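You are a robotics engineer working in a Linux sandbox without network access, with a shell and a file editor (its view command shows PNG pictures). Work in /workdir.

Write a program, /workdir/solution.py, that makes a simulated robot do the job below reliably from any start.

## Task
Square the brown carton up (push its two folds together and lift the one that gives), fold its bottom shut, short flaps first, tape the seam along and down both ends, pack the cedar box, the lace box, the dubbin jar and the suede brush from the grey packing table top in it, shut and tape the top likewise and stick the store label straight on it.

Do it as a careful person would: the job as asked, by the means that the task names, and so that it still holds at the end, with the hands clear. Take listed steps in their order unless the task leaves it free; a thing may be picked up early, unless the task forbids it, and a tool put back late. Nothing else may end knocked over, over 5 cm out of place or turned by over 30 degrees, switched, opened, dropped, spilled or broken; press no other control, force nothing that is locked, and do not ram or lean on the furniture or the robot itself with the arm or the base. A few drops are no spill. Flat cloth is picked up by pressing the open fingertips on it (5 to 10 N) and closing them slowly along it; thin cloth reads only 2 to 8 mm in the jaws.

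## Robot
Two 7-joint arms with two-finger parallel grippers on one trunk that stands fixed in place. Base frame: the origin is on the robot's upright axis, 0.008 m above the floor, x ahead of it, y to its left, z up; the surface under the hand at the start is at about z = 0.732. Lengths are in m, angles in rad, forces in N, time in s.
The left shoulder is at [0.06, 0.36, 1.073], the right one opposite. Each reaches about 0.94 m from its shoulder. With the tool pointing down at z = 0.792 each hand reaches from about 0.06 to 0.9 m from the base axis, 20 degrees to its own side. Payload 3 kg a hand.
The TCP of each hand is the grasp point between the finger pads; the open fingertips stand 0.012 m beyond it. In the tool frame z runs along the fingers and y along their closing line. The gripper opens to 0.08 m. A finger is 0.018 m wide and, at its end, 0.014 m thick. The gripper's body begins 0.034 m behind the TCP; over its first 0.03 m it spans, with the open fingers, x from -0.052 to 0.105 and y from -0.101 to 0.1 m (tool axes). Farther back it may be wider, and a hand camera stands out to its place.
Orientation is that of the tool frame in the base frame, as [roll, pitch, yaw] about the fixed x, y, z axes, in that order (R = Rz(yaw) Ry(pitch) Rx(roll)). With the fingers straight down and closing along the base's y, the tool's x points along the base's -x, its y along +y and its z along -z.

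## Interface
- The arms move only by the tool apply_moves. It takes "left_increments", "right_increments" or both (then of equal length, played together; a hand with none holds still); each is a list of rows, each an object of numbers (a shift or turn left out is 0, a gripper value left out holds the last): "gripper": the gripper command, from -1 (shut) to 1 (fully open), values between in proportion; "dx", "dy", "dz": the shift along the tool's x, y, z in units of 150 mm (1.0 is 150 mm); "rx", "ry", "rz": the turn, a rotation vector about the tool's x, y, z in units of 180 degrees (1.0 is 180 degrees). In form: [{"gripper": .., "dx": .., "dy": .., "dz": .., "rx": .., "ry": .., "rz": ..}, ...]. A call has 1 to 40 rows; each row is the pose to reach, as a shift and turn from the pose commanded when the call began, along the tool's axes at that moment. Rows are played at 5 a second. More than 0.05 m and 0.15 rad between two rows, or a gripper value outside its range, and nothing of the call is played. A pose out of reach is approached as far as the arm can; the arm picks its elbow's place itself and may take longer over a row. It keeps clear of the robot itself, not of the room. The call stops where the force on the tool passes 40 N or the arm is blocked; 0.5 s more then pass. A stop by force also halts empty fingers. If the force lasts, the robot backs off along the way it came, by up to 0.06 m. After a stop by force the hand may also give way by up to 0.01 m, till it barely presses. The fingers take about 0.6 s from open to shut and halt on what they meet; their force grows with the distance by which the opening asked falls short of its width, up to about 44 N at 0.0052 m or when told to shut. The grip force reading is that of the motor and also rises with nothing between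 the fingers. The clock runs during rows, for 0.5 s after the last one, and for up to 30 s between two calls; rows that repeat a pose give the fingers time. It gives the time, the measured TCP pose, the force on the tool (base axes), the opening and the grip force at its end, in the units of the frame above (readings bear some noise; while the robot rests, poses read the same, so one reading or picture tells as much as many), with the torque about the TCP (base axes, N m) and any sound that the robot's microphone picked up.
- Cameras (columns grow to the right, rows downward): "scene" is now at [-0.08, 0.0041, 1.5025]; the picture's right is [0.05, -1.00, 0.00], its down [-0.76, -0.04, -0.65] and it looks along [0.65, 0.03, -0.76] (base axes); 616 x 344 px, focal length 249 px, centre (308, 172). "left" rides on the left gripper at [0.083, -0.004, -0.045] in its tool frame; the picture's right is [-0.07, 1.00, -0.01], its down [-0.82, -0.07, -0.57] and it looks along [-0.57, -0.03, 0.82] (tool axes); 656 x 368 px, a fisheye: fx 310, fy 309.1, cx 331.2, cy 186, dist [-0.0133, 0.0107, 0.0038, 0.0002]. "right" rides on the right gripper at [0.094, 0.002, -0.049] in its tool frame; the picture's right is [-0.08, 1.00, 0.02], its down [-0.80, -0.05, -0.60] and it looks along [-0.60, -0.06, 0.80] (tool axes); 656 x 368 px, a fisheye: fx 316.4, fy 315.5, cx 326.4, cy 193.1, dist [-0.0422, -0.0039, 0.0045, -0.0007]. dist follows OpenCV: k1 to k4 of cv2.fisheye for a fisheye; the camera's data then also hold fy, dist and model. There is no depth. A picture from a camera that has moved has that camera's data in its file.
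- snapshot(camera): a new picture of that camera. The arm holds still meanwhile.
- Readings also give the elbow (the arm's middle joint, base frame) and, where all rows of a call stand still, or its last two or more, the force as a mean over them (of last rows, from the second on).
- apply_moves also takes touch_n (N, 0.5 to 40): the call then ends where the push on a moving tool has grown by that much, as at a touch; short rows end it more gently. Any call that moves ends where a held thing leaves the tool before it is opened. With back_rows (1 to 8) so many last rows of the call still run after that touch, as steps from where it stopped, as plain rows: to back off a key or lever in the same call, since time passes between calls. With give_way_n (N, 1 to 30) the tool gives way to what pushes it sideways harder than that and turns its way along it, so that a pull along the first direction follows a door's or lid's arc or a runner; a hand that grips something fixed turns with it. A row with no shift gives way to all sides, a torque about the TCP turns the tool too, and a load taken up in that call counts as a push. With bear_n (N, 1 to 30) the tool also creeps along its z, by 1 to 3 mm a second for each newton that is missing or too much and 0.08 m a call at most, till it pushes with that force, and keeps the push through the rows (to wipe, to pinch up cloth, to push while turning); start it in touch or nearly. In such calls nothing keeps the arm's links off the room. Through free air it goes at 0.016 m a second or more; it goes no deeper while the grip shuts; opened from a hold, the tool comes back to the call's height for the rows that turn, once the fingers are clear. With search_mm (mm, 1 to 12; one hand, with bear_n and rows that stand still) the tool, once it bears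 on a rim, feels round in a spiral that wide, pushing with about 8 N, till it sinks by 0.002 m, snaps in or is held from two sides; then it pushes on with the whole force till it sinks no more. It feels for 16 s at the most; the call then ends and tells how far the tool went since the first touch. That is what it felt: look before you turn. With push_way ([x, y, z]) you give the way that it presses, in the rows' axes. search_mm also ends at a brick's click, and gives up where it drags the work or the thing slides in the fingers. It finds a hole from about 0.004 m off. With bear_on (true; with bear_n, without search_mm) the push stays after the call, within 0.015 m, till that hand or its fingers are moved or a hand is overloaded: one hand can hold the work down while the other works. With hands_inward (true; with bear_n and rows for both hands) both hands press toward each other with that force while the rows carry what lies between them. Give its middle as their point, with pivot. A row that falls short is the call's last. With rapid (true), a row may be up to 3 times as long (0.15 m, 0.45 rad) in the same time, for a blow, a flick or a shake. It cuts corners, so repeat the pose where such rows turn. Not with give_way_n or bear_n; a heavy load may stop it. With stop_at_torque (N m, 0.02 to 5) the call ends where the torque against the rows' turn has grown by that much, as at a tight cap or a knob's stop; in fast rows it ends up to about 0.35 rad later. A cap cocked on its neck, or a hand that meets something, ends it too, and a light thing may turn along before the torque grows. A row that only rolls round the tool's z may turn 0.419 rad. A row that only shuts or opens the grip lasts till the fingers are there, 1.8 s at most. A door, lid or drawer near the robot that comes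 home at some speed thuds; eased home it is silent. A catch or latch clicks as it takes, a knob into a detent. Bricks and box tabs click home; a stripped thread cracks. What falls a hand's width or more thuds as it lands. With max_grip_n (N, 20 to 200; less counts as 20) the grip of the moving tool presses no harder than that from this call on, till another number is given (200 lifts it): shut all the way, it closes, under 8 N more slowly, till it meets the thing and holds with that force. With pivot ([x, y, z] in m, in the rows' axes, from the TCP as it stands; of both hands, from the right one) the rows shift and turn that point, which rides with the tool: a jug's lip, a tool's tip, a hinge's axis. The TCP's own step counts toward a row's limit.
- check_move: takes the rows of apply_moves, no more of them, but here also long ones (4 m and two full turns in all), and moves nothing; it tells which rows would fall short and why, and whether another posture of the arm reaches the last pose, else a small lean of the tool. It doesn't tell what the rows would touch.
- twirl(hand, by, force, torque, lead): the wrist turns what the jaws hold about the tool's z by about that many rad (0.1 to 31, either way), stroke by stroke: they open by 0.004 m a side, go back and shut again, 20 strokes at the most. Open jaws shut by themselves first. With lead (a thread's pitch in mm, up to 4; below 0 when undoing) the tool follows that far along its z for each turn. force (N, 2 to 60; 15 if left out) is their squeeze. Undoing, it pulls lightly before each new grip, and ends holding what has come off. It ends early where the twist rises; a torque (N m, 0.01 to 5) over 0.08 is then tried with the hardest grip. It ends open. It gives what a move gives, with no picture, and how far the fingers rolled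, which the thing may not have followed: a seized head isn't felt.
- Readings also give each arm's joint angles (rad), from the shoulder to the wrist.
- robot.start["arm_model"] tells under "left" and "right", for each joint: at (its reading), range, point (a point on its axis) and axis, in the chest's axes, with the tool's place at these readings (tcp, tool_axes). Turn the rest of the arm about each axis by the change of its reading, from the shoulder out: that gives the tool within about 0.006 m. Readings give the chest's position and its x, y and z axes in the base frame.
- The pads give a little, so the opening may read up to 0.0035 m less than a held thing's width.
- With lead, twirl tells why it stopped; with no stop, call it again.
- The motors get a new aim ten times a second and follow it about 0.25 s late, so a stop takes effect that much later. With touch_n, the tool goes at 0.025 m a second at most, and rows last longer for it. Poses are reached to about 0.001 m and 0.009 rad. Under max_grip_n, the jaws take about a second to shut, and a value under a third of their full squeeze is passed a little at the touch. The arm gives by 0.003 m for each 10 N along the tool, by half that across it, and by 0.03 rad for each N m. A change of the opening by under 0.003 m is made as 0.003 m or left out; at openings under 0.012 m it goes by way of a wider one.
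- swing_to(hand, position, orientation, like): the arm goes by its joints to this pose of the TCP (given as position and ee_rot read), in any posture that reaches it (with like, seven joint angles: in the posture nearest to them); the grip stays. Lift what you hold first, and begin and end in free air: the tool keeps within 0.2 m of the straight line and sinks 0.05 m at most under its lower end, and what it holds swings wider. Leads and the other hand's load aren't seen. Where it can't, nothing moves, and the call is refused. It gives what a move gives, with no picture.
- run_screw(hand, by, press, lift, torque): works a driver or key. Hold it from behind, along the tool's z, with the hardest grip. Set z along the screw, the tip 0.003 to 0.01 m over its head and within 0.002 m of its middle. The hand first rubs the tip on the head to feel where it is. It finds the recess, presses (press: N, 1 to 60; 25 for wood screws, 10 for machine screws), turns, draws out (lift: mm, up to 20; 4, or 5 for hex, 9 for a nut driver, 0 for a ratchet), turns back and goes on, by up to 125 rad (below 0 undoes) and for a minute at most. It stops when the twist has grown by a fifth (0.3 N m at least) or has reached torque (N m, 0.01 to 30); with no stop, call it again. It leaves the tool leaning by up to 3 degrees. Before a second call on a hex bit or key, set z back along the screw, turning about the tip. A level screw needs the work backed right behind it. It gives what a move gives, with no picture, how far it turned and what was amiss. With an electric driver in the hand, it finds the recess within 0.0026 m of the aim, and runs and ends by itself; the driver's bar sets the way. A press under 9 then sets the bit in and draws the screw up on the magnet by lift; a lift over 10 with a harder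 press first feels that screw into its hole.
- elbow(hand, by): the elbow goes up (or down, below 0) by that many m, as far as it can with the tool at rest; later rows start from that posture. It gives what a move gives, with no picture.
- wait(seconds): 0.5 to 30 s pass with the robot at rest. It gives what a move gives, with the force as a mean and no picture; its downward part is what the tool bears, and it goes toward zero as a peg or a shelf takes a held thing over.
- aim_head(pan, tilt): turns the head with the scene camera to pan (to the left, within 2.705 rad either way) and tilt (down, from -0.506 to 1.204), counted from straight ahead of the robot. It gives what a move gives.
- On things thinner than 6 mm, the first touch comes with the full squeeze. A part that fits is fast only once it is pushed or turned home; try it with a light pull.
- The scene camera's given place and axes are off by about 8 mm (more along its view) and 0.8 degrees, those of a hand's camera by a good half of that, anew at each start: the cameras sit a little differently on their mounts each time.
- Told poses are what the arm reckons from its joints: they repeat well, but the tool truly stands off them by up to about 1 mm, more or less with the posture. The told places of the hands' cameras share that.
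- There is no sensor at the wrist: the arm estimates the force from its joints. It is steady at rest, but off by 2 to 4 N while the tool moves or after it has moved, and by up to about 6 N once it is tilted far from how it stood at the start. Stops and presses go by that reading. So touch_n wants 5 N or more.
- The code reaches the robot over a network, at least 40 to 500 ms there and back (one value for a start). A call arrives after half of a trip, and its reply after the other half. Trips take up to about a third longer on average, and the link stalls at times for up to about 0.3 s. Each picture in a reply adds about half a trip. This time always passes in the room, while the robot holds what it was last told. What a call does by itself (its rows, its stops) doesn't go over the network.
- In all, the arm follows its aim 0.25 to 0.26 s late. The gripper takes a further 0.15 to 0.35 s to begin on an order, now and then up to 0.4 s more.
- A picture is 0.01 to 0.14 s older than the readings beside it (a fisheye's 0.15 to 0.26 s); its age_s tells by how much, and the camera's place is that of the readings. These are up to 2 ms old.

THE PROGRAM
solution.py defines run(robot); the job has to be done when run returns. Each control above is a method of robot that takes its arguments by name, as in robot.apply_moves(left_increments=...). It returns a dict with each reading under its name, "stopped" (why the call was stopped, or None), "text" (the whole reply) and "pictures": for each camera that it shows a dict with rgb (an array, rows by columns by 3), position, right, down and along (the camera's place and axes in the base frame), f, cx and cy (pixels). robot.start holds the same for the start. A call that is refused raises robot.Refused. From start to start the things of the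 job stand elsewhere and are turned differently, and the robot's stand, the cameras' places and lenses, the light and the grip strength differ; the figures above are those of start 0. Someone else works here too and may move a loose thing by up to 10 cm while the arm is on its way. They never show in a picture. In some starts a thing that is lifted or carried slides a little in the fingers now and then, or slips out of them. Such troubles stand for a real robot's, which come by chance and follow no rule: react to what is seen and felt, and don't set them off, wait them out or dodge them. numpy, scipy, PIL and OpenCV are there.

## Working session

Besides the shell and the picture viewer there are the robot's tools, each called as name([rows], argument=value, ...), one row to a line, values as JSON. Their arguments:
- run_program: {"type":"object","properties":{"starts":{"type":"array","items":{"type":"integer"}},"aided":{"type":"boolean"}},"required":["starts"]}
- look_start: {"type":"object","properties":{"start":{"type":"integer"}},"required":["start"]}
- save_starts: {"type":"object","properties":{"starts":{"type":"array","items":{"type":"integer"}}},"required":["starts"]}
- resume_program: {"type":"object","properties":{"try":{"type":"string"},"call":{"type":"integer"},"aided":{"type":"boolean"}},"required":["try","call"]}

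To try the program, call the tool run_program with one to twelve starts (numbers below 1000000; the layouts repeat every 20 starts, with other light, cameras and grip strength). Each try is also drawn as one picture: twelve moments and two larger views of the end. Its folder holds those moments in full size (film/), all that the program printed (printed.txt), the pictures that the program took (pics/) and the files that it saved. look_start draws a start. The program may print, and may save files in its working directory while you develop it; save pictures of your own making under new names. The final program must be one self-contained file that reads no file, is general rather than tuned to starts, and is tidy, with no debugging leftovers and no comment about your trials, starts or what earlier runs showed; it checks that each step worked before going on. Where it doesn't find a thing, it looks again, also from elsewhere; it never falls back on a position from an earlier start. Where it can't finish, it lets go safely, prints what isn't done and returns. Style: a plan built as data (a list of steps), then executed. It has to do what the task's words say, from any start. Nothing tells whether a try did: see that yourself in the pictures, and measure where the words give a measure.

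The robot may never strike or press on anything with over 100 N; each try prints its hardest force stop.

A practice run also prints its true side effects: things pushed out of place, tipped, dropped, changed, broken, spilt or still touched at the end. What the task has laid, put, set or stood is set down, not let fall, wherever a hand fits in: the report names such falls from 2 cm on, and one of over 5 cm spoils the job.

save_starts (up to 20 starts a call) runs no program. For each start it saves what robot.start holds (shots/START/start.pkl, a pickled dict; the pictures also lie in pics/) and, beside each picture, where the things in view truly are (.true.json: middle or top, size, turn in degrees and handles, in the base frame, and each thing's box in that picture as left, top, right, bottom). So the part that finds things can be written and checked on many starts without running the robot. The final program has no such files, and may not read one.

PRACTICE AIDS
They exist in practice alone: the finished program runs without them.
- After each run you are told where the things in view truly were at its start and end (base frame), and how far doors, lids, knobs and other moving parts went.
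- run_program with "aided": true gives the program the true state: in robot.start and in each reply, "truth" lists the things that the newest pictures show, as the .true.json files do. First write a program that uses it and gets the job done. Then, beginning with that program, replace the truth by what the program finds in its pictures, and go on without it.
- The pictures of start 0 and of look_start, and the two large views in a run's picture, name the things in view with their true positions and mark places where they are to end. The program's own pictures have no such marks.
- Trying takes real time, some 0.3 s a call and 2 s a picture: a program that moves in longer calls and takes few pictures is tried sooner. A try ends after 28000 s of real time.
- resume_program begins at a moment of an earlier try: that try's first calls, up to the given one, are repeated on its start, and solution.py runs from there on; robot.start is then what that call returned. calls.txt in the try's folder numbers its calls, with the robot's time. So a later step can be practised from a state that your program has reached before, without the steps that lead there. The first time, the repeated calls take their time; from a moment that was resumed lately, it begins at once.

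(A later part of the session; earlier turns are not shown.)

run_program(starts=[152,153,154,155,156,157,158,159,160,161,162,163])

```text
start 152: the program ran to its end; ended at 860 s after 437 calls; force stops 0; side effects: none; picture: runs/115_start152/film.png
truly, at the start (base frame, m): brown carton middle [0.719, 0.135, 0.744], turned -95.0 degrees; cedar box middle [0.681, 0.476, 0.76], turned 164.0 degrees; brown carton inside top [0.675, 0.139, 0.82], turned -95.0 degrees; lace box middle [0.671, 0.33, 0.755], turned -168.0 degrees; dubbin jar middle [0.519, 0.325, 0.764], turned 5.0 degrees; suede brush middle [0.545, 0.449, 0.758], turned -54.0 degrees; store label middle [0.863, -0.385, 0.817], turned -73.0 degrees; brown carton back bottom flap middle [0.619, -0.007, 0.753], turned to 0.0 degrees (shut 90.0, open 0.0); brown carton back wall middle [0.707, -0.014, 0.753], turned to 178.0 degrees (shut 90.0, open 0.0); brown carton front bottom flap middle [0.631, 0.142, 0.744], turned to 0.0 degrees (shut 90.0, open 0.0); brown carton back top flap middle [0.796, -0.021, 0.753], turned to 0.0 degrees (shut 90.0, open 0.0); red tape gun middle [0.781, -0.235, 0.771], turned 31.0 degrees; brown carton left bottom flap middle [0.638, 0.177, 0.75], turned to 0.0 degrees (shut 90.0, open 0.0); brown carton left wall middle [0.722, 0.17, 0.75], turned to 2.0 degrees (shut 90.0, open 0.0); brown carton front top flap middle [0.808, 0.128, 0.744], turned to 0.0 degrees (shut 90.0, open 0.0); brown carton left top flap middle [0.807, 0.163, 0.75], turned to 0.0 degrees (shut 90.0, open 0.0)
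truly, at the end (base frame, m): brown carton middle [0.624, -0.016, 0.794], turned -175.0 degrees; store label middle [0.613, 0.023, 0.847], turned -84.0 degrees
truly, parts that move: brown carton back bottom flap turns from 90 (shut) to 0 (open) degrees: 0 at the start, -2.2 to 90.3 on the way, 90.1 at the end; brown carton back wall turns from 90 (shut) to 0 (open) degrees: 178 at the start, 52.8 to 178 on the way, 92.5 at the end; brown carton front bottom flap turns from 90 (shut) to 0 (open) degrees: 0 at the start, -2.4 to 90.3 on the way, 90 at the end; brown carton back top flap turns from 90 (shut) to 0 (open) degrees: 0 at the start, -49.6 to 90.3 on the way, 90.3 at the end; brown carton left bottom flap turns from 90 (shut) to 0 (open) degrees: 0 at the start, 0 to 97.3 on the way, 89.8 at the end; brown carton left wall turns from 90 (shut) to 0 (open) degrees: 2 at the start, 2 to 127.2 on the way, 87.5 at the end; brown carton front top flap turns from 90 (shut) to 0 (open) degrees: 0 at the start, -49.6 to 90.3 on the way, 90.3 at the end; brown carton left top flap turns from 90 (shut) to 0 (open) degrees: 0 at the start, 0 to 97.8 on the way, 90 at the end
The carton is packed, taped and labelled.

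start 153: the program ran to its end; ended at 868 s after 462 calls; force stops 0; side effects: none; picture: runs/115_start153/film.png
truly, at the start (base frame, m): brown carton middle [0.45, 0.117, 0.746], turned -69.0 degrees; cedar box middle [0.621, 0.551, 0.763], turned -12.0 degrees; brown carton inside top [0.408, 0.101, 0.823], turned -69.0 degrees; lace box middle [0.605, 0.301, 0.758], turned 87.0 degrees; dubbin jar middle [0.514, 0.465, 0.767], turned 62.0 degrees; suede brush middle [0.454, 0.321, 0.761], turned 11.0 degrees; store label middle [0.644, -0.357, 0.82], turned -73.0 degrees; brown carton back wall middle [0.503, -0.023, 0.756], turned to 178.0 degrees (shut 90.0, open 0.0); brown carton back bottom flap middle [0.42, -0.055, 0.756], turned to 0.0 degrees (shut 90.0, open 0.0); brown carton back top flap middle [0.586, 0.008, 0.756], turned to 0.0 degrees (shut 90.0, open 0.0); red tape gun middle [0.512, -0.213, 0.774], turned 14.0 degrees; brown carton front bottom flap middle [0.367, 0.086, 0.746], turned to 0.0 degrees (shut 90.0, open 0.0); brown carton left wall middle [0.437, 0.15, 0.753], turned to 2.0 degrees (shut 90.0, open 0.0); brown carton left bottom flap middle [0.358, 0.12, 0.753], turned to 0.0 degrees (shut 90.0, open 0.0); brown carton front top flap middle [0.533, 0.148, 0.746], turned to 0.0 degrees (shut 90.0, open 0.0); brown carton left top flap middle [0.517, 0.18, 0.753], turned to 0.0 degrees (shut 90.0, open 0.0)
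truly, at the end (base frame, m): brown carton middle [0.55, 0.029, 0.797], turned -178.0 degrees; store label middle [0.542, 0.065, 0.85], turned -88.0 degrees
truly, parts that move: brown carton back wall turns from 90 (shut) to 0 (open) degrees: 178 at the start, 52.6 to 178 on the way, 92.5 at the end; brown carton back bottom flap turns from 90 (shut) to 0 (open) degrees: 0 at the start, -1.9 to 90.3 on the way, 90.1 at the end; brown carton back top flap turns from 90 (shut) to 0 (open) degrees: 0 at the start, -49.7 to 90.3 on the way, 90.3 at the end; brown carton front bottom flap turns from 90 (shut) to 0 (open) degrees: 0 at the start, -2.4 to 90.3 on the way, 90 at the end; brown carton left wall turns from 90 (shut) to 0 (open) degrees: 2 at the start, 2 to 127.4 on the way, 87.5 at the end; brown carton left bottom flap turns from 90 (shut) to 0 (open) degrees: 0 at the start, 0 to 100.6 on the way, 89.7 at the end; brown carton front top flap turns from 90 (shut) to 0 (open) degrees: 0 at the start, -49.2 to 90.3 on the way, 90.3 at the end; brown carton left top flap turns from 90 (shut) to 0 (open) degrees: 0 at the start, 0 to 97.8 on the way, 90 at the end
The carton is packed, taped and labelled.

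start 154: the program ran to its end; ended at 1108 s after 569 calls; force stops 0; side effects: none; picture: runs/115_start154/film.png
truly, at the start (base frame, m): brown carton middle [0.674, 0.003, 0.739], turned -76.0 degrees; cedar box middle [0.731, 0.35, 0.755], turned 171.0 degrees; brown carton inside top [0.631, -0.008, 0.815], turned -76.0 degrees; lace box middle [0.766, 0.243, 0.75], turned 123.0 degrees; dubbin jar middle [0.424, 0.098, 0.759], turned -125.0 degrees; suede brush middle [0.583, 0.23, 0.753], turned -171.0 degrees; store label middle [0.383, -0.528, 0.812], turned -118.0 degrees; red tape gun middle [0.549, -0.37, 0.766], turned -45.0 degrees; brown carton back bottom flap middle [0.624, -0.164, 0.748], turned to 0.0 degrees (shut 90.0, open 0.0); brown carton back wall middle [0.71, -0.142, 0.748], turned to 178.0 degrees (shut 90.0, open 0.0); brown carton front bottom flap middle [0.588, -0.018, 0.739], turned to 0.0 degrees (shut 90.0, open 0.0); brown carton left bottom flap middle [0.583, 0.017, 0.745], turned to 0.0 degrees (shut 90.0, open 0.0); label feeder middle [0.417, -0.546, 0.774], turned -118.0 degrees; brown carton left wall middle [0.666, 0.037, 0.745], turned to 2.0 degrees (shut 90.0, open 0.0); brown carton back top flap middle [0.797, -0.121, 0.748], turned to 0.0 degrees (shut 90.0, open 0.0); brown carton left top flap middle [0.748, 0.058, 0.745], turned to 0.0 degrees (shut 90.0, open 0.0)
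truly, at the end (base frame, m): brown carton middle [0.556, 0.002, 0.789], turned -179.0 degrees; store label middle [0.548, 0.041, 0.842], turned -87.0 degrees; label feeder middle [0.416, -0.546, 0.774], turned -118.0 degrees; red tape gun middle [0.55, -0.371, 0.766], turned -44.0 degrees
truly, parts that move: brown carton back bottom flap turns from 90 (shut) to 0 (open) degrees: 0 at the start, -2 to 90.3 on the way, 90.1 at the end; brown carton back wall turns from 90 (shut) to 0 (open) degrees: 178 at the start, 52.5 to 178 on the way, 92.5 at the end; brown carton front bottom flap turns from 90 (shut) to 0 (open) degrees: 0 at the start, -2.5 to 90.3 on the way, 90 at the end; brown carton left bottom flap turns from 90 (shut) to 0 (open) degrees: 0 at the start, 0 to 100 on the way, 89.7 at the end; brown carton left wall turns from 90 (shut) to 0 (open) degrees: 2 at the start, 2 to 127.5 on the way, 87.5 at the end; brown carton back top flap turns from 90 (shut) to 0 (open) degrees: 0 at the start, -49.3 to 90.3 on the way, 90.2 at the end; brown carton left top flap turns from 90 (shut) to 0 (open) degrees: 0 at the start, 0 to 97.8 on the way, 90 at the end; brown carton right bottom flap turns from 90 (shut) to 0 (open) degrees: -0 at the start, -0 to 96.8 on the way, 89.8 at the end
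Trying to pack the suede brush: the left hand is empty
Trying to pack the dubbin jar: the left hand is empty
The carton is packed, taped and labelled.

start 155: the program ran to its end; ended at 840 s after 461 calls; force stops 0; side effects: none; picture: runs/115_start155/film.png
truly, at the start (base frame, m): brown carton middle [0.592, 0.039, 0.742], turned -52.0 degrees; cedar box middle [0.571, 0.498, 0.759], turned -10.0 degrees; brown carton inside top [0.557, 0.012, 0.819], turned -52.0 degrees; lace box middle [0.783, 0.422, 0.754], turned 18.0 degrees; dubbin jar middle [0.654, 0.27, 0.763], turned 43.0 degrees; suede brush middle [0.56, 0.288, 0.757], turned -93.0 degrees; store label middle [0.51, -0.435, 0.816], turned -95.0 degrees; red tape gun middle [0.526, -0.265, 0.77], turned 5.0 degrees; brown carton back bottom flap middle [0.614, -0.134, 0.751], turned to 0.0 degrees (shut 90.0, open 0.0); brown carton back wall middle [0.684, -0.079, 0.751], turned to 178.0 degrees (shut 90.0, open 0.0); brown carton front bottom flap middle [0.522, -0.015, 0.742], turned to 0.0 degrees (shut 90.0, open 0.0); brown carton left bottom flap middle [0.504, 0.015, 0.749], turned to 0.0 degrees (shut 90.0, open 0.0); brown carton back top flap middle [0.754, -0.025, 0.751], turned to 0.0 degrees (shut 90.0, open 0.0); brown carton left wall middle [0.571, 0.067, 0.749], turned to 2.0 degrees (shut 90.0, open 0.0); brown carton left top flap middle [0.638, 0.119, 0.749], turned to 0.0 degrees (shut 90.0, open 0.0); label feeder middle [0.547, -0.439, 0.778], turned -95.0 degrees
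truly, at the end (base frame, m): brown carton middle [0.563, 0.001, 0.793], turned -177.0 degrees; store label middle [0.552, 0.039, 0.845], turned -86.0 degrees; label feeder middle [0.547, -0.439, 0.778], turned -95.0 degrees
truly, parts that move: brown carton back bottom flap turns from 90 (shut) to 0 (open) degrees: 0 at the start, -1.9 to 90.3 on the way, 90.1 at the end; brown carton back wall turns from 90 (shut) to 0 (open) degrees: 178 at the start, 52.1 to 178 on the way, 92.5 at the end; brown carton front bottom flap turns from 90 (shut) to 0 (open) degrees: 0 at the start, -2.4 to 90.3 on the way, 90 at the end; brown carton left bottom flap turns from 90 (shut) to 0 (open) degrees: 0 at the start, 0 to 98.1 on the way, 89.7 at the end; brown carton back top flap turns from 90 (shut) to 0 (open) degrees: 0 at the start, -49.4 to 90.3 on the way, 90.3 at the end; brown carton left wall turns from 90 (shut) to 0 (open) degrees: 2 at the start, 2 to 127.9 on the way, 87.5 at the end; brown carton left top flap turns from 90 (shut) to 0 (open) degrees: 0 at the start, 0 to 97.5 on the way, 90 at the end; brown carton front top flap turns from 90 (shut) to 0 (open) degrees: 0 at the start, -49.9 to 90.3 on the way, 90.3 at the end
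The carton is packed, taped and labelled.

start 156: the program ran to its end; ended at 837 s after 451 calls; force stops 0; side effects: none; picture: runs/115_start156/film.png
truly, at the start (base frame, m): brown carton middle [0.573, 0.106, 0.75], turned -81.0 degrees; cedar box middle [0.597, 0.357, 0.766], turned -94.0 degrees; brown carton inside top [0.529, 0.099, 0.827], turned -81.0 degrees; lace box middle [0.707, 0.281, 0.761], turned -54.0 degrees; dubbin jar middle [0.385, 0.531, 0.77], turned -122.0 degrees; suede brush middle [0.428, 0.329, 0.764], turned 116.0 degrees; store label middle [0.609, -0.449, 0.823], turned -43.0 degrees; brown carton back bottom flap middle [0.51, -0.056, 0.759], turned to 0.0 degrees (shut 90.0, open 0.0); brown carton back wall middle [0.598, -0.042, 0.759], turned to 178.0 degrees (shut 90.0, open 0.0); red tape gun middle [0.638, -0.219, 0.777], turned -6.0 degrees; brown carton back top flap middle [0.685, -0.027, 0.759], turned to 0.0 degrees (shut 90.0, open 0.0); brown carton front bottom flap middle [0.486, 0.092, 0.75], turned to 0.0 degrees (shut 90.0, open 0.0); brown carton left bottom flap middle [0.484, 0.127, 0.756], turned to 0.0 degrees (shut 90.0, open 0.0); brown carton left wall middle [0.568, 0.141, 0.756], turned to 2.0 degrees (shut 90.0, open 0.0); brown carton front top flap middle [0.661, 0.121, 0.75], turned to 0.0 degrees (shut 90.0, open 0.0); brown carton left top flap middle [0.652, 0.155, 0.756], turned to 0.0 degrees (shut 90.0, open 0.0)
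truly, at the end (base frame, m): brown carton middle [0.549, 0.003, 0.801], turned -175.0 degrees; store label middle [0.536, 0.038, 0.853], turned -84.0 degrees; label feeder middle [0.635, -0.422, 0.786], turned -43.0 degrees
truly, parts that move: brown carton back bottom flap turns from 90 (shut) to 0 (open) degrees: 0 at the start, -1.8 to 90.3 on the way, 90.1 at the end; brown carton back wall turns from 90 (shut) to 0 (open) degrees: 178 at the start, 52.8 to 178 on the way, 92.5 at the end; brown carton back top flap turns from 90 (shut) to 0 (open) degrees: 0 at the start, -49.3 to 90.3 on the way, 90.3 at the end; brown carton front bottom flap turns from 90 (shut) to 0 (open) degrees: 0 at the start, -2.3 to 90.3 on the way, 90 at the end; brown carton left bottom flap turns from 90 (shut) to 0 (open) degrees: 0 at the start, 0 to 99.5 on the way, 89.8 at the end; brown carton left wall turns from 90 (shut) to 0 (open) degrees: 2 at the start, 2 to 127.2 on the way, 87.5 at the end; brown carton front top flap turns from 90 (shut) to 0 (open) degrees: 0 at the start, -48.9 to 90.3 on the way, 90.3 at the end; brown carton left top flap turns from 90 (shut) to 0 (open) degrees: 0 at the start, 0 to 97.6 on the way, 90 at the end
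The carton is packed, taped and labelled.

start 157: the program ran to its end; ended at 1032 s after 530 calls; force stops 1, the hardest at 40 N; side effects: none; picture: runs/115_start157/film.png
truly, at the start (base frame, m): brown carton middle [0.483, 0.14, 0.742], turned -59.0 degrees; cedar box middle [0.546, 0.498, 0.758], turned 119.0 degrees; brown carton inside top [0.445, 0.117, 0.818], turned -59.0 degrees; lace box middle [0.603, 0.29, 0.753], turned -81.0 degrees; dubbin jar middle [0.379, 0.342, 0.762], turned -137.0 degrees; suede brush middle [0.295, 0.463, 0.756], turned -48.0 degrees; store label middle [0.609, -0.397, 0.815], turned -50.0 degrees; brown carton back bottom flap middle [0.483, -0.035, 0.751], turned to 0.0 degrees (shut 90.0, open 0.0); brown carton back wall middle [0.559, 0.011, 0.751], turned to 178.0 degrees (shut 90.0, open 0.0); red tape gun middle [0.541, -0.203, 0.769], turned 4.0 degrees; brown carton front bottom flap middle [0.406, 0.094, 0.742], turned to 0.0 degrees (shut 90.0, open 0.0); brown carton back top flap middle [0.636, 0.056, 0.751], turned to 0.0 degrees (shut 90.0, open 0.0); brown carton left bottom flap middle [0.392, 0.127, 0.748], turned to 0.0 degrees (shut 90.0, open 0.0); brown carton left wall middle [0.465, 0.17, 0.748], turned to 2.0 degrees (shut 90.0, open 0.0); brown carton front top flap middle [0.559, 0.185, 0.742], turned to 0.0 degrees (shut 90.0, open 0.0); brown carton left top flap middle [0.538, 0.213, 0.748], turned to 0.0 degrees (shut 90.0, open 0.0)
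truly, at the end (base frame, m): brown carton middle [0.51, 0.032, 0.792], turned -178.0 degrees; store label middle [0.502, 0.072, 0.845], turned -87.0 degrees
truly, parts that move: brown carton back bottom flap turns from 90 (shut) to 0 (open) degrees: 0 at the start, -1.9 to 90.3 on the way, 90.1 at the end; brown carton back wall turns from 90 (shut) to 0 (open) degrees: 178 at the start, 52.7 to 178 on the way, 92.5 at the end; brown carton front bottom flap turns from 90 (shut) to 0 (open) degrees: 0 at the start, -2.4 to 90.3 on the way, 90 at the end; brown carton back top flap turns from 90 (shut) to 0 (open) degrees: 0 at the start, -49.3 to 90.3 on the way, 90.2 at the end; brown carton left bottom flap turns from 90 (shut) to 0 (open) degrees: 0 at the start, 0 to 99 on the way, 89.7 at the end; brown carton left wall turns from 90 (shut) to 0 (open) degrees: 2 at the start, 2 to 127.3 on the way, 87.5 at the end; brown carton front top flap turns from 90 (shut) to 0 (open) degrees: 0 at the start, -49.4 to 90.3 on the way, 90.3 at the end; brown carton left top flap turns from 90 (shut) to 0 (open) degrees: 0 at the start, 0 to 98 on the way, 90 at the end
Trying to pack the dubbin jar: the left hand is empty
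Trying to press the label down: stopped in row 32 (left hand): the force on the tool passed its limit at 40 N (the readings are from after the stop); the commanded pose is now the measured one
The carton is packed, taped and labelled.

start 158: the program ran to its end; ended at 990 s after 553 calls; force stops 1, the hardest at 60 N; side effects: none; picture: runs/115_start158/film.png
truly, at the start (base frame, m): brown carton middle [0.603, 0.359, 0.734], turned -67.0 degrees; cedar box middle [0.501, 0.753, 0.75], turned 26.0 degrees; brown carton inside top [0.562, 0.342, 0.81], turned -67.0 degrees; lace box middle [0.61, 0.561, 0.745], turned -102.0 degrees; dubbin jar middle [0.422, 0.525, 0.754], turned -81.0 degrees; suede brush middle [0.36, 0.639, 0.748], turned 148.0 degrees; store label middle [0.725, -0.202, 0.807], turned -43.0 degrees; red tape gun middle [0.625, 0.023, 0.761], turned -8.0 degrees; brown carton back bottom flap middle [0.579, 0.187, 0.743], turned to 0.0 degrees (shut 90.0, open 0.0); brown carton back wall middle [0.661, 0.221, 0.743], turned to 178.0 degrees (shut 90.0, open 0.0); brown carton left bottom flap middle [0.511, 0.359, 0.74], turned to 0.0 degrees (shut 90.0, open 0.0); brown carton front bottom flap middle [0.521, 0.325, 0.734], turned to 0.0 degrees (shut 90.0, open 0.0); brown carton left wall middle [0.589, 0.392, 0.74], turned to 2.0 degrees (shut 90.0, open 0.0); brown carton left top flap middle [0.668, 0.424, 0.74], turned to 0.0 degrees (shut 90.0, open 0.0); brown carton back top flap middle [0.743, 0.255, 0.743], turned to 0.0 degrees (shut 90.0, open 0.0); brown carton front top flap middle [0.685, 0.394, 0.734], turned to 0.0 degrees (shut 90.0, open 0.0)
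truly, at the end (base frame, m): brown carton middle [0.506, 0.135, 0.784], turned -168.0 degrees; dubbin jar middle [0.492, 0.214, 0.794], turned -63.0 degrees; store label middle [0.725, -0.202, 0.807], turned -43.0 degrees; brown carton back top flap middle [0.474, 0.256, 0.86], turned to 48.7 degrees (shut 90.0, open 0.0); brown carton back wall middle [0.467, 0.284, 0.784], turned to 92.4 degrees (shut 90.0, open 0.0); brown carton right top flap middle [0.415, 0.195, 0.832], turned to 88.6 degrees (shut 90.0, open 0.0); brown carton front top flap middle [0.5, 0.163, 0.86], turned to 49.2 degrees (shut 90.0, open 0.0); brown carton left top flap middle [0.559, 0.224, 0.832], turned to 88.6 degrees (shut 90.0, open 0.0)
truly, parts that move: brown carton back bottom flap turns from 90 (shut) to 0 (open) degrees: 0 at the start, -2 to 90.3 on the way, 90.2 at the end; brown carton back wall turns from 90 (shut) to 0 (open) degrees: 178 at the start, 52.6 to 178 on the way, 92.4 at the end; brown carton left bottom flap turns from 90 (shut) to 0 (open) degrees: 0 at the start, 0 to 97.3 on the way, 89.7 at the end; brown carton front bottom flap turns from 90 (shut) to 0 (open) degrees: 0 at the start, -2.4 to 90.3 on the way, 90 at the end; brown carton left wall turns from 90 (shut) to 0 (open) degrees: 2 at the start, 2 to 127.4 on the way, 87.6 at the end; brown carton left top flap turns from 90 (shut) to 0 (open) degrees: 0 at the start, 0 to 97 on the way, 88.6 at the end; brown carton back top flap turns from 90 (shut) to 0 (open) degrees: 0 at the start, -49.6 to 90.3 on the way, 48.7 at the end; brown carton front top flap turns from 90 (shut) to 0 (open) degrees: 0 at the start, -48.9 to 90.3 on the way, 49.2 at the end
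Trying to pack the suede brush: the left hand is empty
While freeing the left hand: stopped in row 13 (right hand): the force on the tool passed its limit at 60 N (the readings are from after the stop) (hand on the other arm); the commanded pose is now the measured one
Trying to pack the lace box: the left hand is empty
Trying to pack the lace box: the left hand is empty
Trying to tape the top: the right hand is empty
Trying to tape the top: the hand has no room at the fallen tape gun
Trying to tape the top: the hand has no room at the fallen tape gun
Trying to tape the top: the hand has no room at the fallen tape gun
Trying to tape the top: the hand has no room at the fallen tape gun
Trying to tape the top: the hand has no room at the fallen tape gun
Not done: tape the top; lay the label on; press the label down; take the hands away

start 159: the program ran to its end; ended at 826 s after 513 calls; force stops 9, the hardest at 67 N; side effects: none; picture: runs/115_start159/film.png
truly, at the start (base frame, m): brown carton middle [0.515, -0.057, 0.733], turned -128.0 degrees; cedar box middle [0.574, 0.293, 0.749], turned -7.0 degrees; brown carton inside top [0.48, -0.029, 0.81], turned -128.0 degrees; lace box middle [0.488, 0.208, 0.744], turned 69.0 degrees; dubbin jar middle [0.722, 0.308, 0.753], turned -48.0 degrees; suede brush middle [0.718, 0.129, 0.747], turned 91.0 degrees; store label middle [0.46, -0.544, 0.806], turned -97.0 degrees; brown carton front top flap middle [0.585, -0.112, 0.733], turned to 0.0 degrees (shut 90.0, open 0.0); brown carton left top flap middle [0.603, -0.082, 0.739], turned to 0.0 degrees (shut 90.0, open 0.0); brown carton back top flap middle [0.492, -0.229, 0.742], turned to 0.0 degrees (shut 90.0, open 0.0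); leaflet middle [0.89, -0.165, 0.864], turned -91.0 degrees; red tape gun middle [0.474, -0.357, 0.76], turned -14.0 degrees; brown carton left wall middle [0.537, -0.029, 0.739], turned to 2.0 degrees (shut 90.0, open 0.0); brown carton back wall middle [0.422, -0.174, 0.742], turned to 178.0 degrees (shut 90.0, open 0.0); brown carton left bottom flap middle [0.47, 0.023, 0.739], turned to 0.0 degrees (shut 90.0, open 0.0); brown carton front bottom flap middle [0.445, -0.002, 0.733], turned to 0.0 degrees (shut 90.0, open 0.0)
truly, at the end (base frame, m): brown carton middle [0.546, -0.005, 0.858], turned 2.0 degrees; cedar box middle [0.642, 0.353, 0.749], turned 78.0 degrees; brown carton inside top [0.543, 0.072, 0.902], turned 2.0 degrees; lace box middle [0.458, 0.353, 0.744], turned 48.0 degrees; dubbin jar middle [0.722, 0.308, 0.753], turned -48.0 degrees; suede brush middle [0.771, 0.385, 0.747], turned 137.0 degrees; store label middle [0.459, -0.544, 0.806], turned -96.0 degrees; label feeder middle [0.497, -0.548, 0.769], turned -96.0 degrees; red tape gun middle [0.434, -0.264, 0.78], turned -166.0 degrees
truly, parts that move: brown carton front top flap turns from 90 (shut) to 0 (open) degrees: 0 at the start, 0 to 7.4 on the way, 1.2 at the end; brown carton left top flap turns from 90 (shut) to 0 (open) degrees: 0 at the start, 0 to 0 on the way, 0 at the end; brown carton back top flap turns from 90 (shut) to 0 (open) degrees: 0 at the start, -0.2 to 1.2 on the way, 1.2 at the end; brown carton left wall turns from 90 (shut) to 0 (open) degrees: 2 at the start, 2 to 127.2 on the way, 87.4 at the end; brown carton back wall turns from 90 (shut) to 0 (open) degrees: 178 at the start, 52.8 to 178 on the way, 92.6 at the end; brown carton left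 bottom flap turns from 90 (shut) to 0 (open) degrees: 0 at the start, 0 to 97.2 on the way, 90 at the end; brown carton front bottom flap turns from 90 (shut) to 0 (open) degrees: 0 at the start, -2.3 to 90.3 on the way, 90.3 at the end; brown carton right wall turns from 90 (shut) to 0 (open) degrees: 2 at the start, 2 to 127.2 on the way, 87.4 at the end
Trying to make room on the table: the hand has no room at the suede brush
Trying to tape the bottom: the right hand is empty
Trying to tape the bottom: stopped in row 18 (right hand): the force on the tool passed its limit at 58 N (the readings are from after the stop); the commanded pose is now the measured one
Trying to tape the bottom: stopped in row 16 (right hand): the force on the tool passed its limit at 40 N (the readings are from after the stop); the commanded pose is now the measured one
Trying to tape the bottom: stopped in row 1 (right hand): the force on the tool passed its limit at 40 N (the readings are from after the stop); the commanded pose is now the measured one
Trying to tape the bottom: stopped in row 8 (right hand): the force on the tool passed its limit at 67 N (the readings are from after the stop); the commanded pose is now the measured one
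Trying to tape the bottom: stopped in row 14 (right hand): the force on the tool passed its limit at 40 N (the readings are from after the stop); the commanded pose is now the measured one
Not done: tape the bottom; turn the carton over; bend the long top flaps out; pack the suede brush; pack the cedar box; pack the lace box; pack the dubbin jar; fold the short top flaps; fold the long top flaps; tape the top; lay the label on; press the label down; take the hands away

start 160: the program ran to its end; ended at 1231 s after 579 calls; force stops 0; side effects: none; picture: runs/115_start160/film.png
truly, at the start (base frame, m): brown carton middle [0.487, 0.106, 0.734], turned -2.0 degrees; cedar box middle [0.541, 0.416, 0.75], turned -110.0 degrees; brown carton inside top [0.485, 0.061, 0.81], turned -2.0 degrees; lace box middle [0.725, 0.322, 0.745], turned -136.0 degrees; dubbin jar middle [0.53, 0.291, 0.754], turned -115.0 degrees; suede brush middle [0.418, 0.425, 0.748], turned 98.0 degrees; store label middle [0.503, -0.375, 0.807], turned -97.0 degrees; red tape gun middle [0.563, -0.223, 0.761], turned -9.0 degrees; brown carton back bottom flap middle [0.633, 0.01, 0.743], turned to 0.0 degrees (shut 90.0, open 0.0); brown carton back wall middle [0.636, 0.099, 0.743], turned to 178.0 degrees (shut 90.0, open 0.0); brown carton front bottom flap middle [0.483, 0.017, 0.734], turned to 0.0 degrees (shut 90.0, open 0.0); brown carton left top flap middle [0.455, 0.192, 0.74], turned to 0.0 degrees (shut 90.0, open 0.0); leaflet middle [0.913, 0.034, 0.864], turned -94.0 degrees; store box lid middle [0.846, -0.39, 0.858], turned -98.0 degrees; brown carton front top flap middle [0.49, 0.194, 0.734], turned to 0.0 degrees (shut 90.0, open 0.0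); label feeder middle [0.54, -0.38, 0.769], turned -97.0 degrees
truly, at the end (base frame, m): brown carton middle [0.563, 0.004, 0.784], turned -175.0 degrees; store label middle [0.553, 0.042, 0.837], turned -84.0 degrees; label feeder middle [0.54, -0.38, 0.769], turned -97.0 degrees
truly, parts that move: brown carton back bottom flap turns from 90 (shut) to 0 (open) degrees: 0 at the start, -1.9 to 90.3 on the way, 90.1 at the end; brown carton back wall turns from 90 (shut) to 0 (open) degrees: 178 at the start, 52.6 to 178 on the way, 92.5 at the end; brown carton front bottom flap turns from 90 (shut) to 0 (open) degrees: 0 at the start, -2.5 to 90.3 on the way, 90 at the end; brown carton left top flap turns from 90 (shut) to 0 (open) degrees: 0 at the start, 0 to 97.1 on the way, 90 at the end; brown carton front top flap turns from 90 (shut) to 0 (open) degrees: 0 at the start, -49.4 to 90.3 on the way, 90.3 at the end; brown carton left bottom flap turns from 90 (shut) to 0 (open) degrees: 0 at the start, 0 to 98 on the way, 89.7 at the end; brown carton right bottom flap turns from 90 (shut) to 0 (open) degrees: -0 at the start, -0.1 to 96.9 on the way, 89.8 at the end; brown carton back top flap turns from 90 (shut) to 0 (open) degrees: 0 at the start, -49.5 to 90.3 on the way, 90.3 at the end
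Trying to tape the bottom: the right hand is empty
The carton is packed, taped and labelled.

start 161: the program ran to its end; ended at 863 s after 470 calls; force stops 0; side effects: none; picture: runs/115_start161/film.png
truly, at the start (base frame, m): brown carton middle [0.515, 0.169, 0.734], turned -74.0 degrees; cedar box middle [0.598, 0.547, 0.75], turned 110.0 degrees; brown carton inside top [0.472, 0.157, 0.81], turned -74.0 degrees; lace box middle [0.615, 0.388, 0.745], turned 10.0 degrees; dubbin jar middle [0.738, 0.258, 0.754], turned 43.0 degrees; suede brush middle [0.496, 0.493, 0.748], turned -139.0 degrees; store label middle [0.676, -0.384, 0.807], turned -62.0 degrees; brown carton back wall middle [0.557, 0.025, 0.743], turned to 178.0 degrees (shut 90.0, open 0.0); brown carton back bottom flap middle [0.471, 0.001, 0.743], turned to 0.0 degrees (shut 90.0, open 0.0); brown carton back top flap middle [0.642, 0.05, 0.743], turned to 0.0 degrees (shut 90.0, open 0.0); red tape gun middle [0.684, -0.185, 0.761], turned -5.0 degrees; brown carton left wall middle [0.506, 0.203, 0.74], turned to 2.0 degrees (shut 90.0, open 0.0); brown carton front bottom flap middle [0.43, 0.145, 0.734], turned to 0.0 degrees (shut 90.0, open 0.0); brown carton left top flap middle [0.587, 0.226, 0.74], turned to 0.0 degrees (shut 90.0, open 0.0); brown carton front top flap middle [0.601, 0.194, 0.734], turned to 0.0 degrees (shut 90.0, open 0.0); brown carton left bottom flap middle [0.424, 0.18, 0.74], turned to 0.0 degrees (shut 90.0, open 0.0)
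truly, at the end (base frame, m): brown carton middle [0.554, 0.014, 0.784], turned -174.0 degrees; store label middle [0.544, 0.052, 0.837], turned -83.0 degrees
truly, parts that move: brown carton back wall turns from 90 (shut) to 0 (open) degrees: 178 at the start, 53 to 178 on the way, 92.5 at the end; brown carton back bottom flap turns from 90 (shut) to 0 (open) degrees: 0 at the start, -2 to 90.3 on the way, 90.1 at the end; brown carton back top flap turns from 90 (shut) to 0 (open) degrees: 0 at the start, -49.4 to 90.3 on the way, 90.3 at the end; brown carton left wall turns from 90 (shut) to 0 (open) degrees: 2 at the start, 2 to 127 on the way, 87.5 at the end; brown carton front bottom flap turns from 90 (shut) to 0 (open) degrees: 0 at the start, -2.3 to 90.3 on the way, 90 at the end; brown carton left top flap turns from 90 (shut) to 0 (open) degrees: 0 at the start, 0 to 98 on the way, 90 at the end; brown carton front top flap turns from 90 (shut) to 0 (open) degrees: 0 at the start, -49.3 to 90.3 on the way, 90.3 at the end; brown carton left bottom flap turns from 90 (shut) to 0 (open) degrees: 0 at the start, 0 to 96.8 on the way, 89.8 at the end
Trying to tape the bottom: the right hand is empty
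The carton is packed, taped and labelled.

start 162: the program ran to its end; ended at 1843 s after 1020 calls; force stops 2, the hardest at 71 N; side effects: none; picture: runs/115_start162/film.png
truly, at the start (base frame, m): brown carton middle [0.48, 0.045, 0.747], turned -123.0 degrees; cedar box middle [0.675, 0.282, 0.764], turned -102.0 degrees; brown carton inside top [0.442, 0.069, 0.824], turned -123.0 degrees; lace box middle [0.53, 0.223, 0.759], turned 180.0 degrees; dubbin jar middle [0.372, 0.351, 0.768], turned 45.0 degrees; suede brush middle [0.531, 0.36, 0.762], turned 37.0 degrees; store label middle [0.42, -0.533, 0.821], turned -97.0 degrees; leaflet middle [0.757, -0.115, 0.878], turned -107.0 degrees; brown carton back top flap middle [0.472, -0.129, 0.757], turned to 0.0 degrees (shut 90.0, open 0.0); brown carton front top flap middle [0.554, -0.004, 0.747], turned to 0.0 degrees (shut 90.0, open 0.0); brown carton left top flap middle [0.57, 0.028, 0.754], turned to 0.0 degrees (shut 90.0, open 0.0); brown carton back wall middle [0.398, -0.081, 0.757], turned to 178.0 degrees (shut 90.0, open 0.0); brown carton left bottom flap middle [0.428, 0.121, 0.754], turned to 0.0 degrees (shut 90.0, open 0.0); brown carton left wall middle [0.499, 0.074, 0.754], turned to 2.0 degrees (shut 90.0, open 0.0); red tape gun middle [0.412, -0.326, 0.775], turned -23.0 degrees; brown carton front bottom flap middle [0.405, 0.093, 0.747], turned to 0.0 degrees (shut 90.0, open 0.0)
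truly, at the end (base frame, m): brown carton middle [0.492, 0.025, 0.798], turned -180.0 degrees; store label middle [0.42, -0.533, 0.821], turned -97.0 degrees; label feeder middle [0.457, -0.537, 0.783], turned -97.0 degrees; red tape gun middle [0.291, -0.315, 0.775], turned 74.0 degrees
truly, parts that move: brown carton back top flap turns from 90 (shut) to 0 (open) degrees: 0 at the start, -49.5 to 90.3 on the way, 90.3 at the end; brown carton front top flap turns from 90 (shut) to 0 (open) degrees: 0 at the start, -48.6 to 90.3 on the way, 90.3 at the end; brown carton left top flap turns from 90 (shut) to 0 (open) degrees: 0 at the start, 0 to 96.8 on the way, 90 at the end; brown carton back wall turns from 90 (shut) to 0 (open) degrees: 178 at the start, 52.6 to 178 on the way, 92.5 at the end; brown carton left bottom flap turns from 90 (shut) to 0 (open) degrees: 0 at the start, 0 to 99.1 on the way, 89.7 at the end; brown carton left wall turns from 90 (shut) to 0 (open) degrees: 2 at the start, 2 to 127.4 on the way, 87.5 at the end; brown carton front bottom flap turns from 90 (shut) to 0 (open) degrees: 0 at the start, -2.3 to 90.3 on the way, 90 at the end; brown carton right top flap turns from 90 (shut) to 0 (open) degrees: -0 at the start, -0 to 96.6 on the way, 90 at the end
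Trying to make room on the table: the left hand is empty
Trying to tape the top: the right hand is empty
Trying to tape the top: the right hand is empty
Trying to tape the top: the tape gun does not lie as it should
Trying to tape the top: the tape gun does not lie as it should
Trying to tape the top: stopped in row 25 (right hand): the force on the tool passed its limit at 71 N (the readings are from after the stop); the commanded pose is now the measured one
Trying to tape the top: the hand has no room at the fallen tape gun
Not done: tape the top; lay the label on; press the label down; take the hands away

start 163: the program ran to its end; ended at 110 s after 108 calls; force stops 0; side effects: none; picture: runs/115_start163/film.png
truly, at the start (base frame, m): cedar box middle [0.641, 0.515, 0.763], turned -10.0 degrees; brown carton inside top [0.641, 0.315, 0.823], turned -173.0 degrees; lace box middle [0.527, 0.458, 0.758], turned -99.0 degrees; dubbin jar middle [0.558, 0.667, 0.767], turned 76.0 degrees; suede brush middle [0.43, 0.589, 0.761], turned -93.0 degrees; store label middle [0.671, -0.254, 0.82], turned -76.0 degrees; brown carton right bottom flap middle [0.453, 0.332, 0.749], turned to -0.0 degrees (shut 90.0, open 0.0); brown carton back bottom flap middle [0.487, 0.34, 0.756], turned to 0.0 degrees (shut 90.0, open 0.0); brown carton right top flap middle [0.473, 0.164, 0.749], turned to -0.0 degrees (shut 90.0, open 0.0); brown carton back top flap middle [0.508, 0.164, 0.756], turned to 0.0 degrees (shut 90.0, open 0.0); brown carton right wall middle [0.463, 0.248, 0.749], turned to 2.0 degrees (shut 90.0, open 0.0); brown carton back wall middle [0.498, 0.252, 0.756], turned to 178.0 degrees (shut 90.0, open 0.0); red tape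 gun middle [0.643, -0.103, 0.774], turned 24.0 degrees; brown carton front bottom flap middle [0.636, 0.358, 0.747], turned to 0.0 degrees (shut 90.0, open 0.0); brown carton front top flap middle [0.657, 0.182, 0.747], turned to 0.0 degrees (shut 90.0, open 0.0); brown carton left bottom flap middle [0.671, 0.359, 0.753], turned to 0.0 degrees (shut 90.0, open 0.0)
truly, at the end (base frame, m): cedar box middle [0.641, 0.515, 0.763], turned -10.0 degrees; brown carton inside top [0.641, 0.315, 0.823], turned -173.0 degrees; lace box middle [0.527, 0.458, 0.758], turned -99.0 degrees; dubbin jar middle [0.558, 0.667, 0.767], turned 76.0 degrees; suede brush middle [0.43, 0.589, 0.761], turned -93.0 degrees; store label middle [0.671, -0.254, 0.82], turned -76.0 degrees; brown carton back bottom flap middle [0.487, 0.34, 0.756], turned to 0.0 degrees (shut 90.0, open 0.0)
truly, parts that move: brown carton right bottom flap turns from 90 (shut) to 0 (open) degrees: -0 at the start, -0 to -0 on the way, -0 at the end; brown carton back bottom flap turns from 90 (shut) to 0 (open) degrees: 0 at the start, 0 to 0 on the way, 0 at the end; brown carton right top flap turns from 90 (shut) to 0 (open) degrees: -0 at the start, -0 to -0 on the way, -0 at the end; brown carton back top flap turns from 90 (shut) to 0 (open) degrees: 0 at the start, 0 to 0 on the way, 0 at the end; brown carton right wall turns from 90 (shut) to 0 (open) degrees: 2 at the start, 2 to 2 on the way, 2 at the end; brown carton back wall turns from 90 (shut) to 0 (open) degrees: 178 at the start, 178 to 178 on the way, 178 at the end; brown carton front bottom flap turns from 90 (shut) to 0 (open) degrees: 0 at the start, 0 to 0 on the way, 0 at the end; brown carton front top flap turns from 90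 (shut) to 0 (open) degrees: 0 at the start, 0 to 0 on the way, 0 at the end
Trying to find the things: the flat carton is nowhere to be seen
Trying to find the things: the flat carton is nowhere to be seen
Trying to find the things: the flat carton is nowhere to be seen
Trying to find the things: the flat carton is nowhere to be seen
Trying to find the things: the flat carton is nowhere to be seen
Trying to find the things: the flat carton is nowhere to be seen
Not done: find the things; make room on the table; slide the flat carton clear; square the carton up; stand it bottom up; fold the short bottom flaps; turn the seam toward the robot; fold the long bottom flaps; tape the bottom; turn the carton over; bend the long top flaps out; pack the suede brush; pack the cedar box; pack the lace box; pack the dubbin jar; fold the short top flaps; fold the long top flaps; tape the top; lay the label on; press the label down; take the hands away
```

```bash
cd /workdir; ls runs/115_start163 runs/115_start163/pics | head -30; ls runs/115_start159/pics | wc -l; head -c 1500 runs/115_start159/calls.txt; echo; cat dev/ov.py
```

```text
runs/115_start163:
calls.txt
film
film.png
pics
printed.txt
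solution.py

runs/115_start163/pics:
000_left.json
000_left.png
000_right.json
000_right.png
000_scene.json
000_scene.png
002_left.json
002_left.png
003_right.json
003_right.png
004_scene.json
004_scene.png
006_left.json
006_left.png
007_right.json
007_right.png
008_scene.json
008_scene.png
010_left.json
010_left.png
011_right.json
336
1 2.8 s apply_moves
2 2.8 s snapshot
3 2.9 s snapshot
4 3.1 s snapshot
5 6.8 s apply_moves
6 6.9 s snapshot
7 7.0 s snapshot
8 10.2 s apply_moves
9 10.2 s snapshot
10 10.4 s snapshot
11 14.4 s apply_moves
12 16.2 s apply_moves
13 18.2 s apply_moves
14 20.0 s apply_moves
15 22.1 s apply_moves
16 29.0 s apply_moves
17 32.8 s apply_moves
18 32.8 s snapshot
19 34.3 s apply_moves
20 34.3 s snapshot
21 36.2 s apply_moves
22 36.2 s snapshot
23 37.7 s apply_moves
24 39.0 s apply_moves
25 40.0 s apply_moves
26 43.2 s apply_moves
27 44.1 s swing_to
28 44.9 s apply_moves
29 46.0 s swing_to
30 47.9 s apply_moves
31 53.0 s apply_moves
32 55.8 s apply_moves
33 55.8 s snapshot
34 57.4 s apply_moves
35 57.4 s snapshot
36 58.8 s apply_moves
37 60.9 s apply_moves
38 63.7 s apply_moves
39 64.8 s apply_moves
40 68.0 s apply_moves
41 71.0 s apply_moves
42 72.5 s apply_moves
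43 74.8 s apply_moves
44 74.9 s snapshot
45 76.2 s apply_moves
46 79.0 s apply_moves
47 79.0 s snapshot
48 80.5 s apply_moves
49 80.5 s snapshot
50 81.9 s apply_moves
51 83.9 s apply_moves
52 86.8 s apply_moves
53 88.2 s apply_moves
54 90.0 s apply_moves
55 92.9 s apply_moves
56 94.5 s apply_moves
57 96.6 s apply_moves
58 96.7 s snapshot
59 103.2 s apply_moves
60 103.2 s snapshot
61 104.7 s apply_moves
62 104.8 s snapshot
63 107.0 s apply_moves
64 108.4 s apply_moves
65 112.4 s apply_moves
66 114.5 s apply_moves
67 114.6 s snapshot
68 116.0 s apply_moves
69 117.0 s apply_moves
70 120.7 s apply_moves
71 120.8 s snapshot
72 122.


# ---- dev overlay
import pickle, base64, traceback, time
np.set_printoptions(precision=3, suppress=True, linewidth=200)
REC, TRUE, STATES, LOG, QS = [], {}, {}, [], []
def truth(o):
    t = o.get('truth', [])
    if isinstance(t, dict): t = t.get('things', t)
    return {x['name']: x for x in t}
def TL(): return TRUE.get('store label', dict(centre=[0, 0, 0], yaw=0, foot_top_z=0))
def log(*a): LOG.append(' '.join(map(str, a)))
LIM = {'left': [[-2.86234, 2.86234], [-1.72788, 1.72788], [-2.86234, 2.86234], [0.10472, 3.03687], [-2.86234, 2.86234], [-0.57596, 3.12414], [-3.64774, 2.07694]], 'right': [[-2.86234, 2.86234], [-1.72788, 1.72788], [-2.86234, 2.86234], [0.10472, 3.03687], [-2.86234, 2.86234], [-0.57596, 3.12414], [-3.64774, 2.07694]]}
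class Dev: calls = CALLS0; step = -1
_call, _look, _fit, _find = Arms.call, Bench.look, Bench.see_carton, Bench.find
def jm(arms, h):
    q = np.array(arms.readings[h + '_joint angles']); lim = np.array(LIM[h]); m = np.minimum(q - lim[:, 0], lim[:, 1] - q)
    return f' J{m.argmin() + 1}:{m.min():.2f}' if m.min() < 0.15 else ''
def call(self, control, **kw):
    o = _call(self, control, **kw); Dev.calls += 1
    if control not in ('snapshot', 'check_move'):
        QS.append((Dev.calls, [(o[h + '_joint angles'], o[h + '_position'], o[h + '_ee_rot']) for h in HANDS]))
        fr = [f for f in traceback.extract_stack() if f.name in STEPNAMES]
        log(f"  #{Dev.calls} t{o['time_s']:.0f} L{fr[-1].lineno if fr else 0}", *[f"{h[0]}{'*' if h + '_increments' in kw else ''} {self.pose(h).p} F{self.force(h).round().astype(int)} w{self.width(h) * 1000:.1f}{jm(self, h)}" for h in HANDS], (o['stopped'] or '')[:150], *[l[:160] for l in o['text'].split('\n') if 'heard' in l or 'out of reach' in l])
    return o
def look(self, *names):
    V = []
    for c in names or self.cameras:
        V += _look(self, c); o = self.arms.readings; p = dict(o['pictures'][c]); p['rgb'] = cv2.imencode('.png', np.ascontiguousarray(p['rgb']))[1]; t = truth(o)
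        REC.append(dict(tag=Dev.step, call=Dev.calls, cam=c, pic=p, tool=V[-1].tool and tuple(V[-1].tool), truth=t)); TRUE.update({k: {**v, 'call': Dev.calls} for k, v in t.items()})
    g = TRUE.get('red tape gun')
    if self.arms.holds['right'] and self.arms.holds['right'][0] == 0.015 and g: p = self.arms.pose('right'); log('GUN in hand', p.R.T @ (g['centre'] - p.p), 'tilt', g['tilt'])
    return V
def true_carton():
    d = {k[13:]: v for k, v in TRUE.items() if k.startswith('brown carton') and v['call'] > Dev.calls - 3}; s = ''
    for a, b in (('left wall', 'right wall'), ('', 'back wall')):
        if a in d and b in d: s = f"{(np.array(d[a]['centre']) + d[b]['centre']) / 2}"
    if '' in d: s += f" yaw {d['']['yaw']} tilt {d['']['tilt']}"
    return s + ' ' + ' '.join(f"{''.join(w[0] for w in k.split())}={v['now']:.0f}" for k, v in sorted(d.items()) if abs(v.get('now', 0)) > 1.5)
def see_carton(self, *a, **k):
    try: return _fit(self, *a, **k)
    finally:
        c = max(self.fits, key=lambda f: f.agreement).values
        log(f'CARTON {c.stance} {c.place.origin[:2]} {c.place.yaw:.1f} {c.angle:.1f} {np.round(c.flaps).astype(int)} agr', *[f'{f.agreement:.2f}' for f in self.fits], '| true', true_carton())
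def find_(self, name, views, near=None, kind=None, **o):
    p = _find(self, name, views, near, kind, **o); t = TRUE.get({'tape gun': 'red tape gun', 'label': 'store label'}.get(name, name))
    log('FIND', kind or name, *(['none'] if p is None else [p.values[[0, 1, 3]], np.round(p.info, 2), t and ((p.origin - t['centre'])[:2] * 1000).round()])); return p
Arms.call, Bench.look, Bench.see_carton, Bench.find = call, look, see_carton, find_
def enc(x):
    if isinstance(x, Place): return ('P', x.values.tolist())
    if isinstance(x, Camera): return ('K', {k: enc(v) for k, v in vars(x).items()})
    if isinstance(x, Pose): return ('O', [enc(v) for v in x])
    if isinstance(x, Carton): return ('C', [enc(v) for v in x])
    if isinstance(x, dict): return ('D', {k: enc(v) for k, v in x.items()})
    if isinstance(x, np.ndarray): return ('A', x.tolist())
    return ('V', x)
def dec(x):
    k, v = x
    if k == 'K': c = Camera((0, 0)); vars(c).update({a: dec(b) for a, b in v.items()}); return c
    return {'P': lambda: Place(v[:3], v[3]), 'O': lambda: Pose(*map(dec, v)), 'C': lambda: Carton(*map(dec, v)), 'D': lambda: {a: dec(b) for a, b in v.items()}, 'A': lambda: np.array(v), 'V': lambda: v}[k]()
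_init, _run = Bench.__init__, run
def init(self, robot):
    _init(self, robot); Dev.bench = self
    if STATE: vars(self).update(dec(pickle.loads(base64.b64decode(STATE))))
Bench.__init__ = init
def snapshot_state(bench): return (Dev.calls, enc({k: v for k, v in vars(bench).items() if k not in ('arms', 'fits', 'views', 'bites')}))
def wrapped(i, step):
    def do(bench, *a):
        Dev.step = i; STATES.setdefault(i, snapshot_state(bench)); log(f'STEP {i} {step.what} @{Dev.calls}')
        try: r = step.do(bench, *a)
        except Exception as x: log('FAIL', repr(x)[:200], [f.lineno for f in traceback.extract_tb(x.__traceback__)]); bench.look(); raise
        STATES[i + 1] = snapshot_state(bench); return r
    return step._replace(do=do)
PLAN = [wrapped(i, s) for i, s in enumerate(PLAN)][FIRST:LAST]
def run(robot):
    try: _run(robot)
    except Exception as x:
        if not isinstance(x, Trouble): print(traceback.format_exc()[-700:])
        Dev.bench.look()
    finally:
        STATES['end'] = snapshot_state(Dev.bench); STATES['q'] = QS
        pickle.dump(REC, open('rec.pkl', 'wb')); pickle.dump(STATES, open('states.pkl', 'wb')); open('log.txt', 'w').write('\n'.join(LOG) + '\n')
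```

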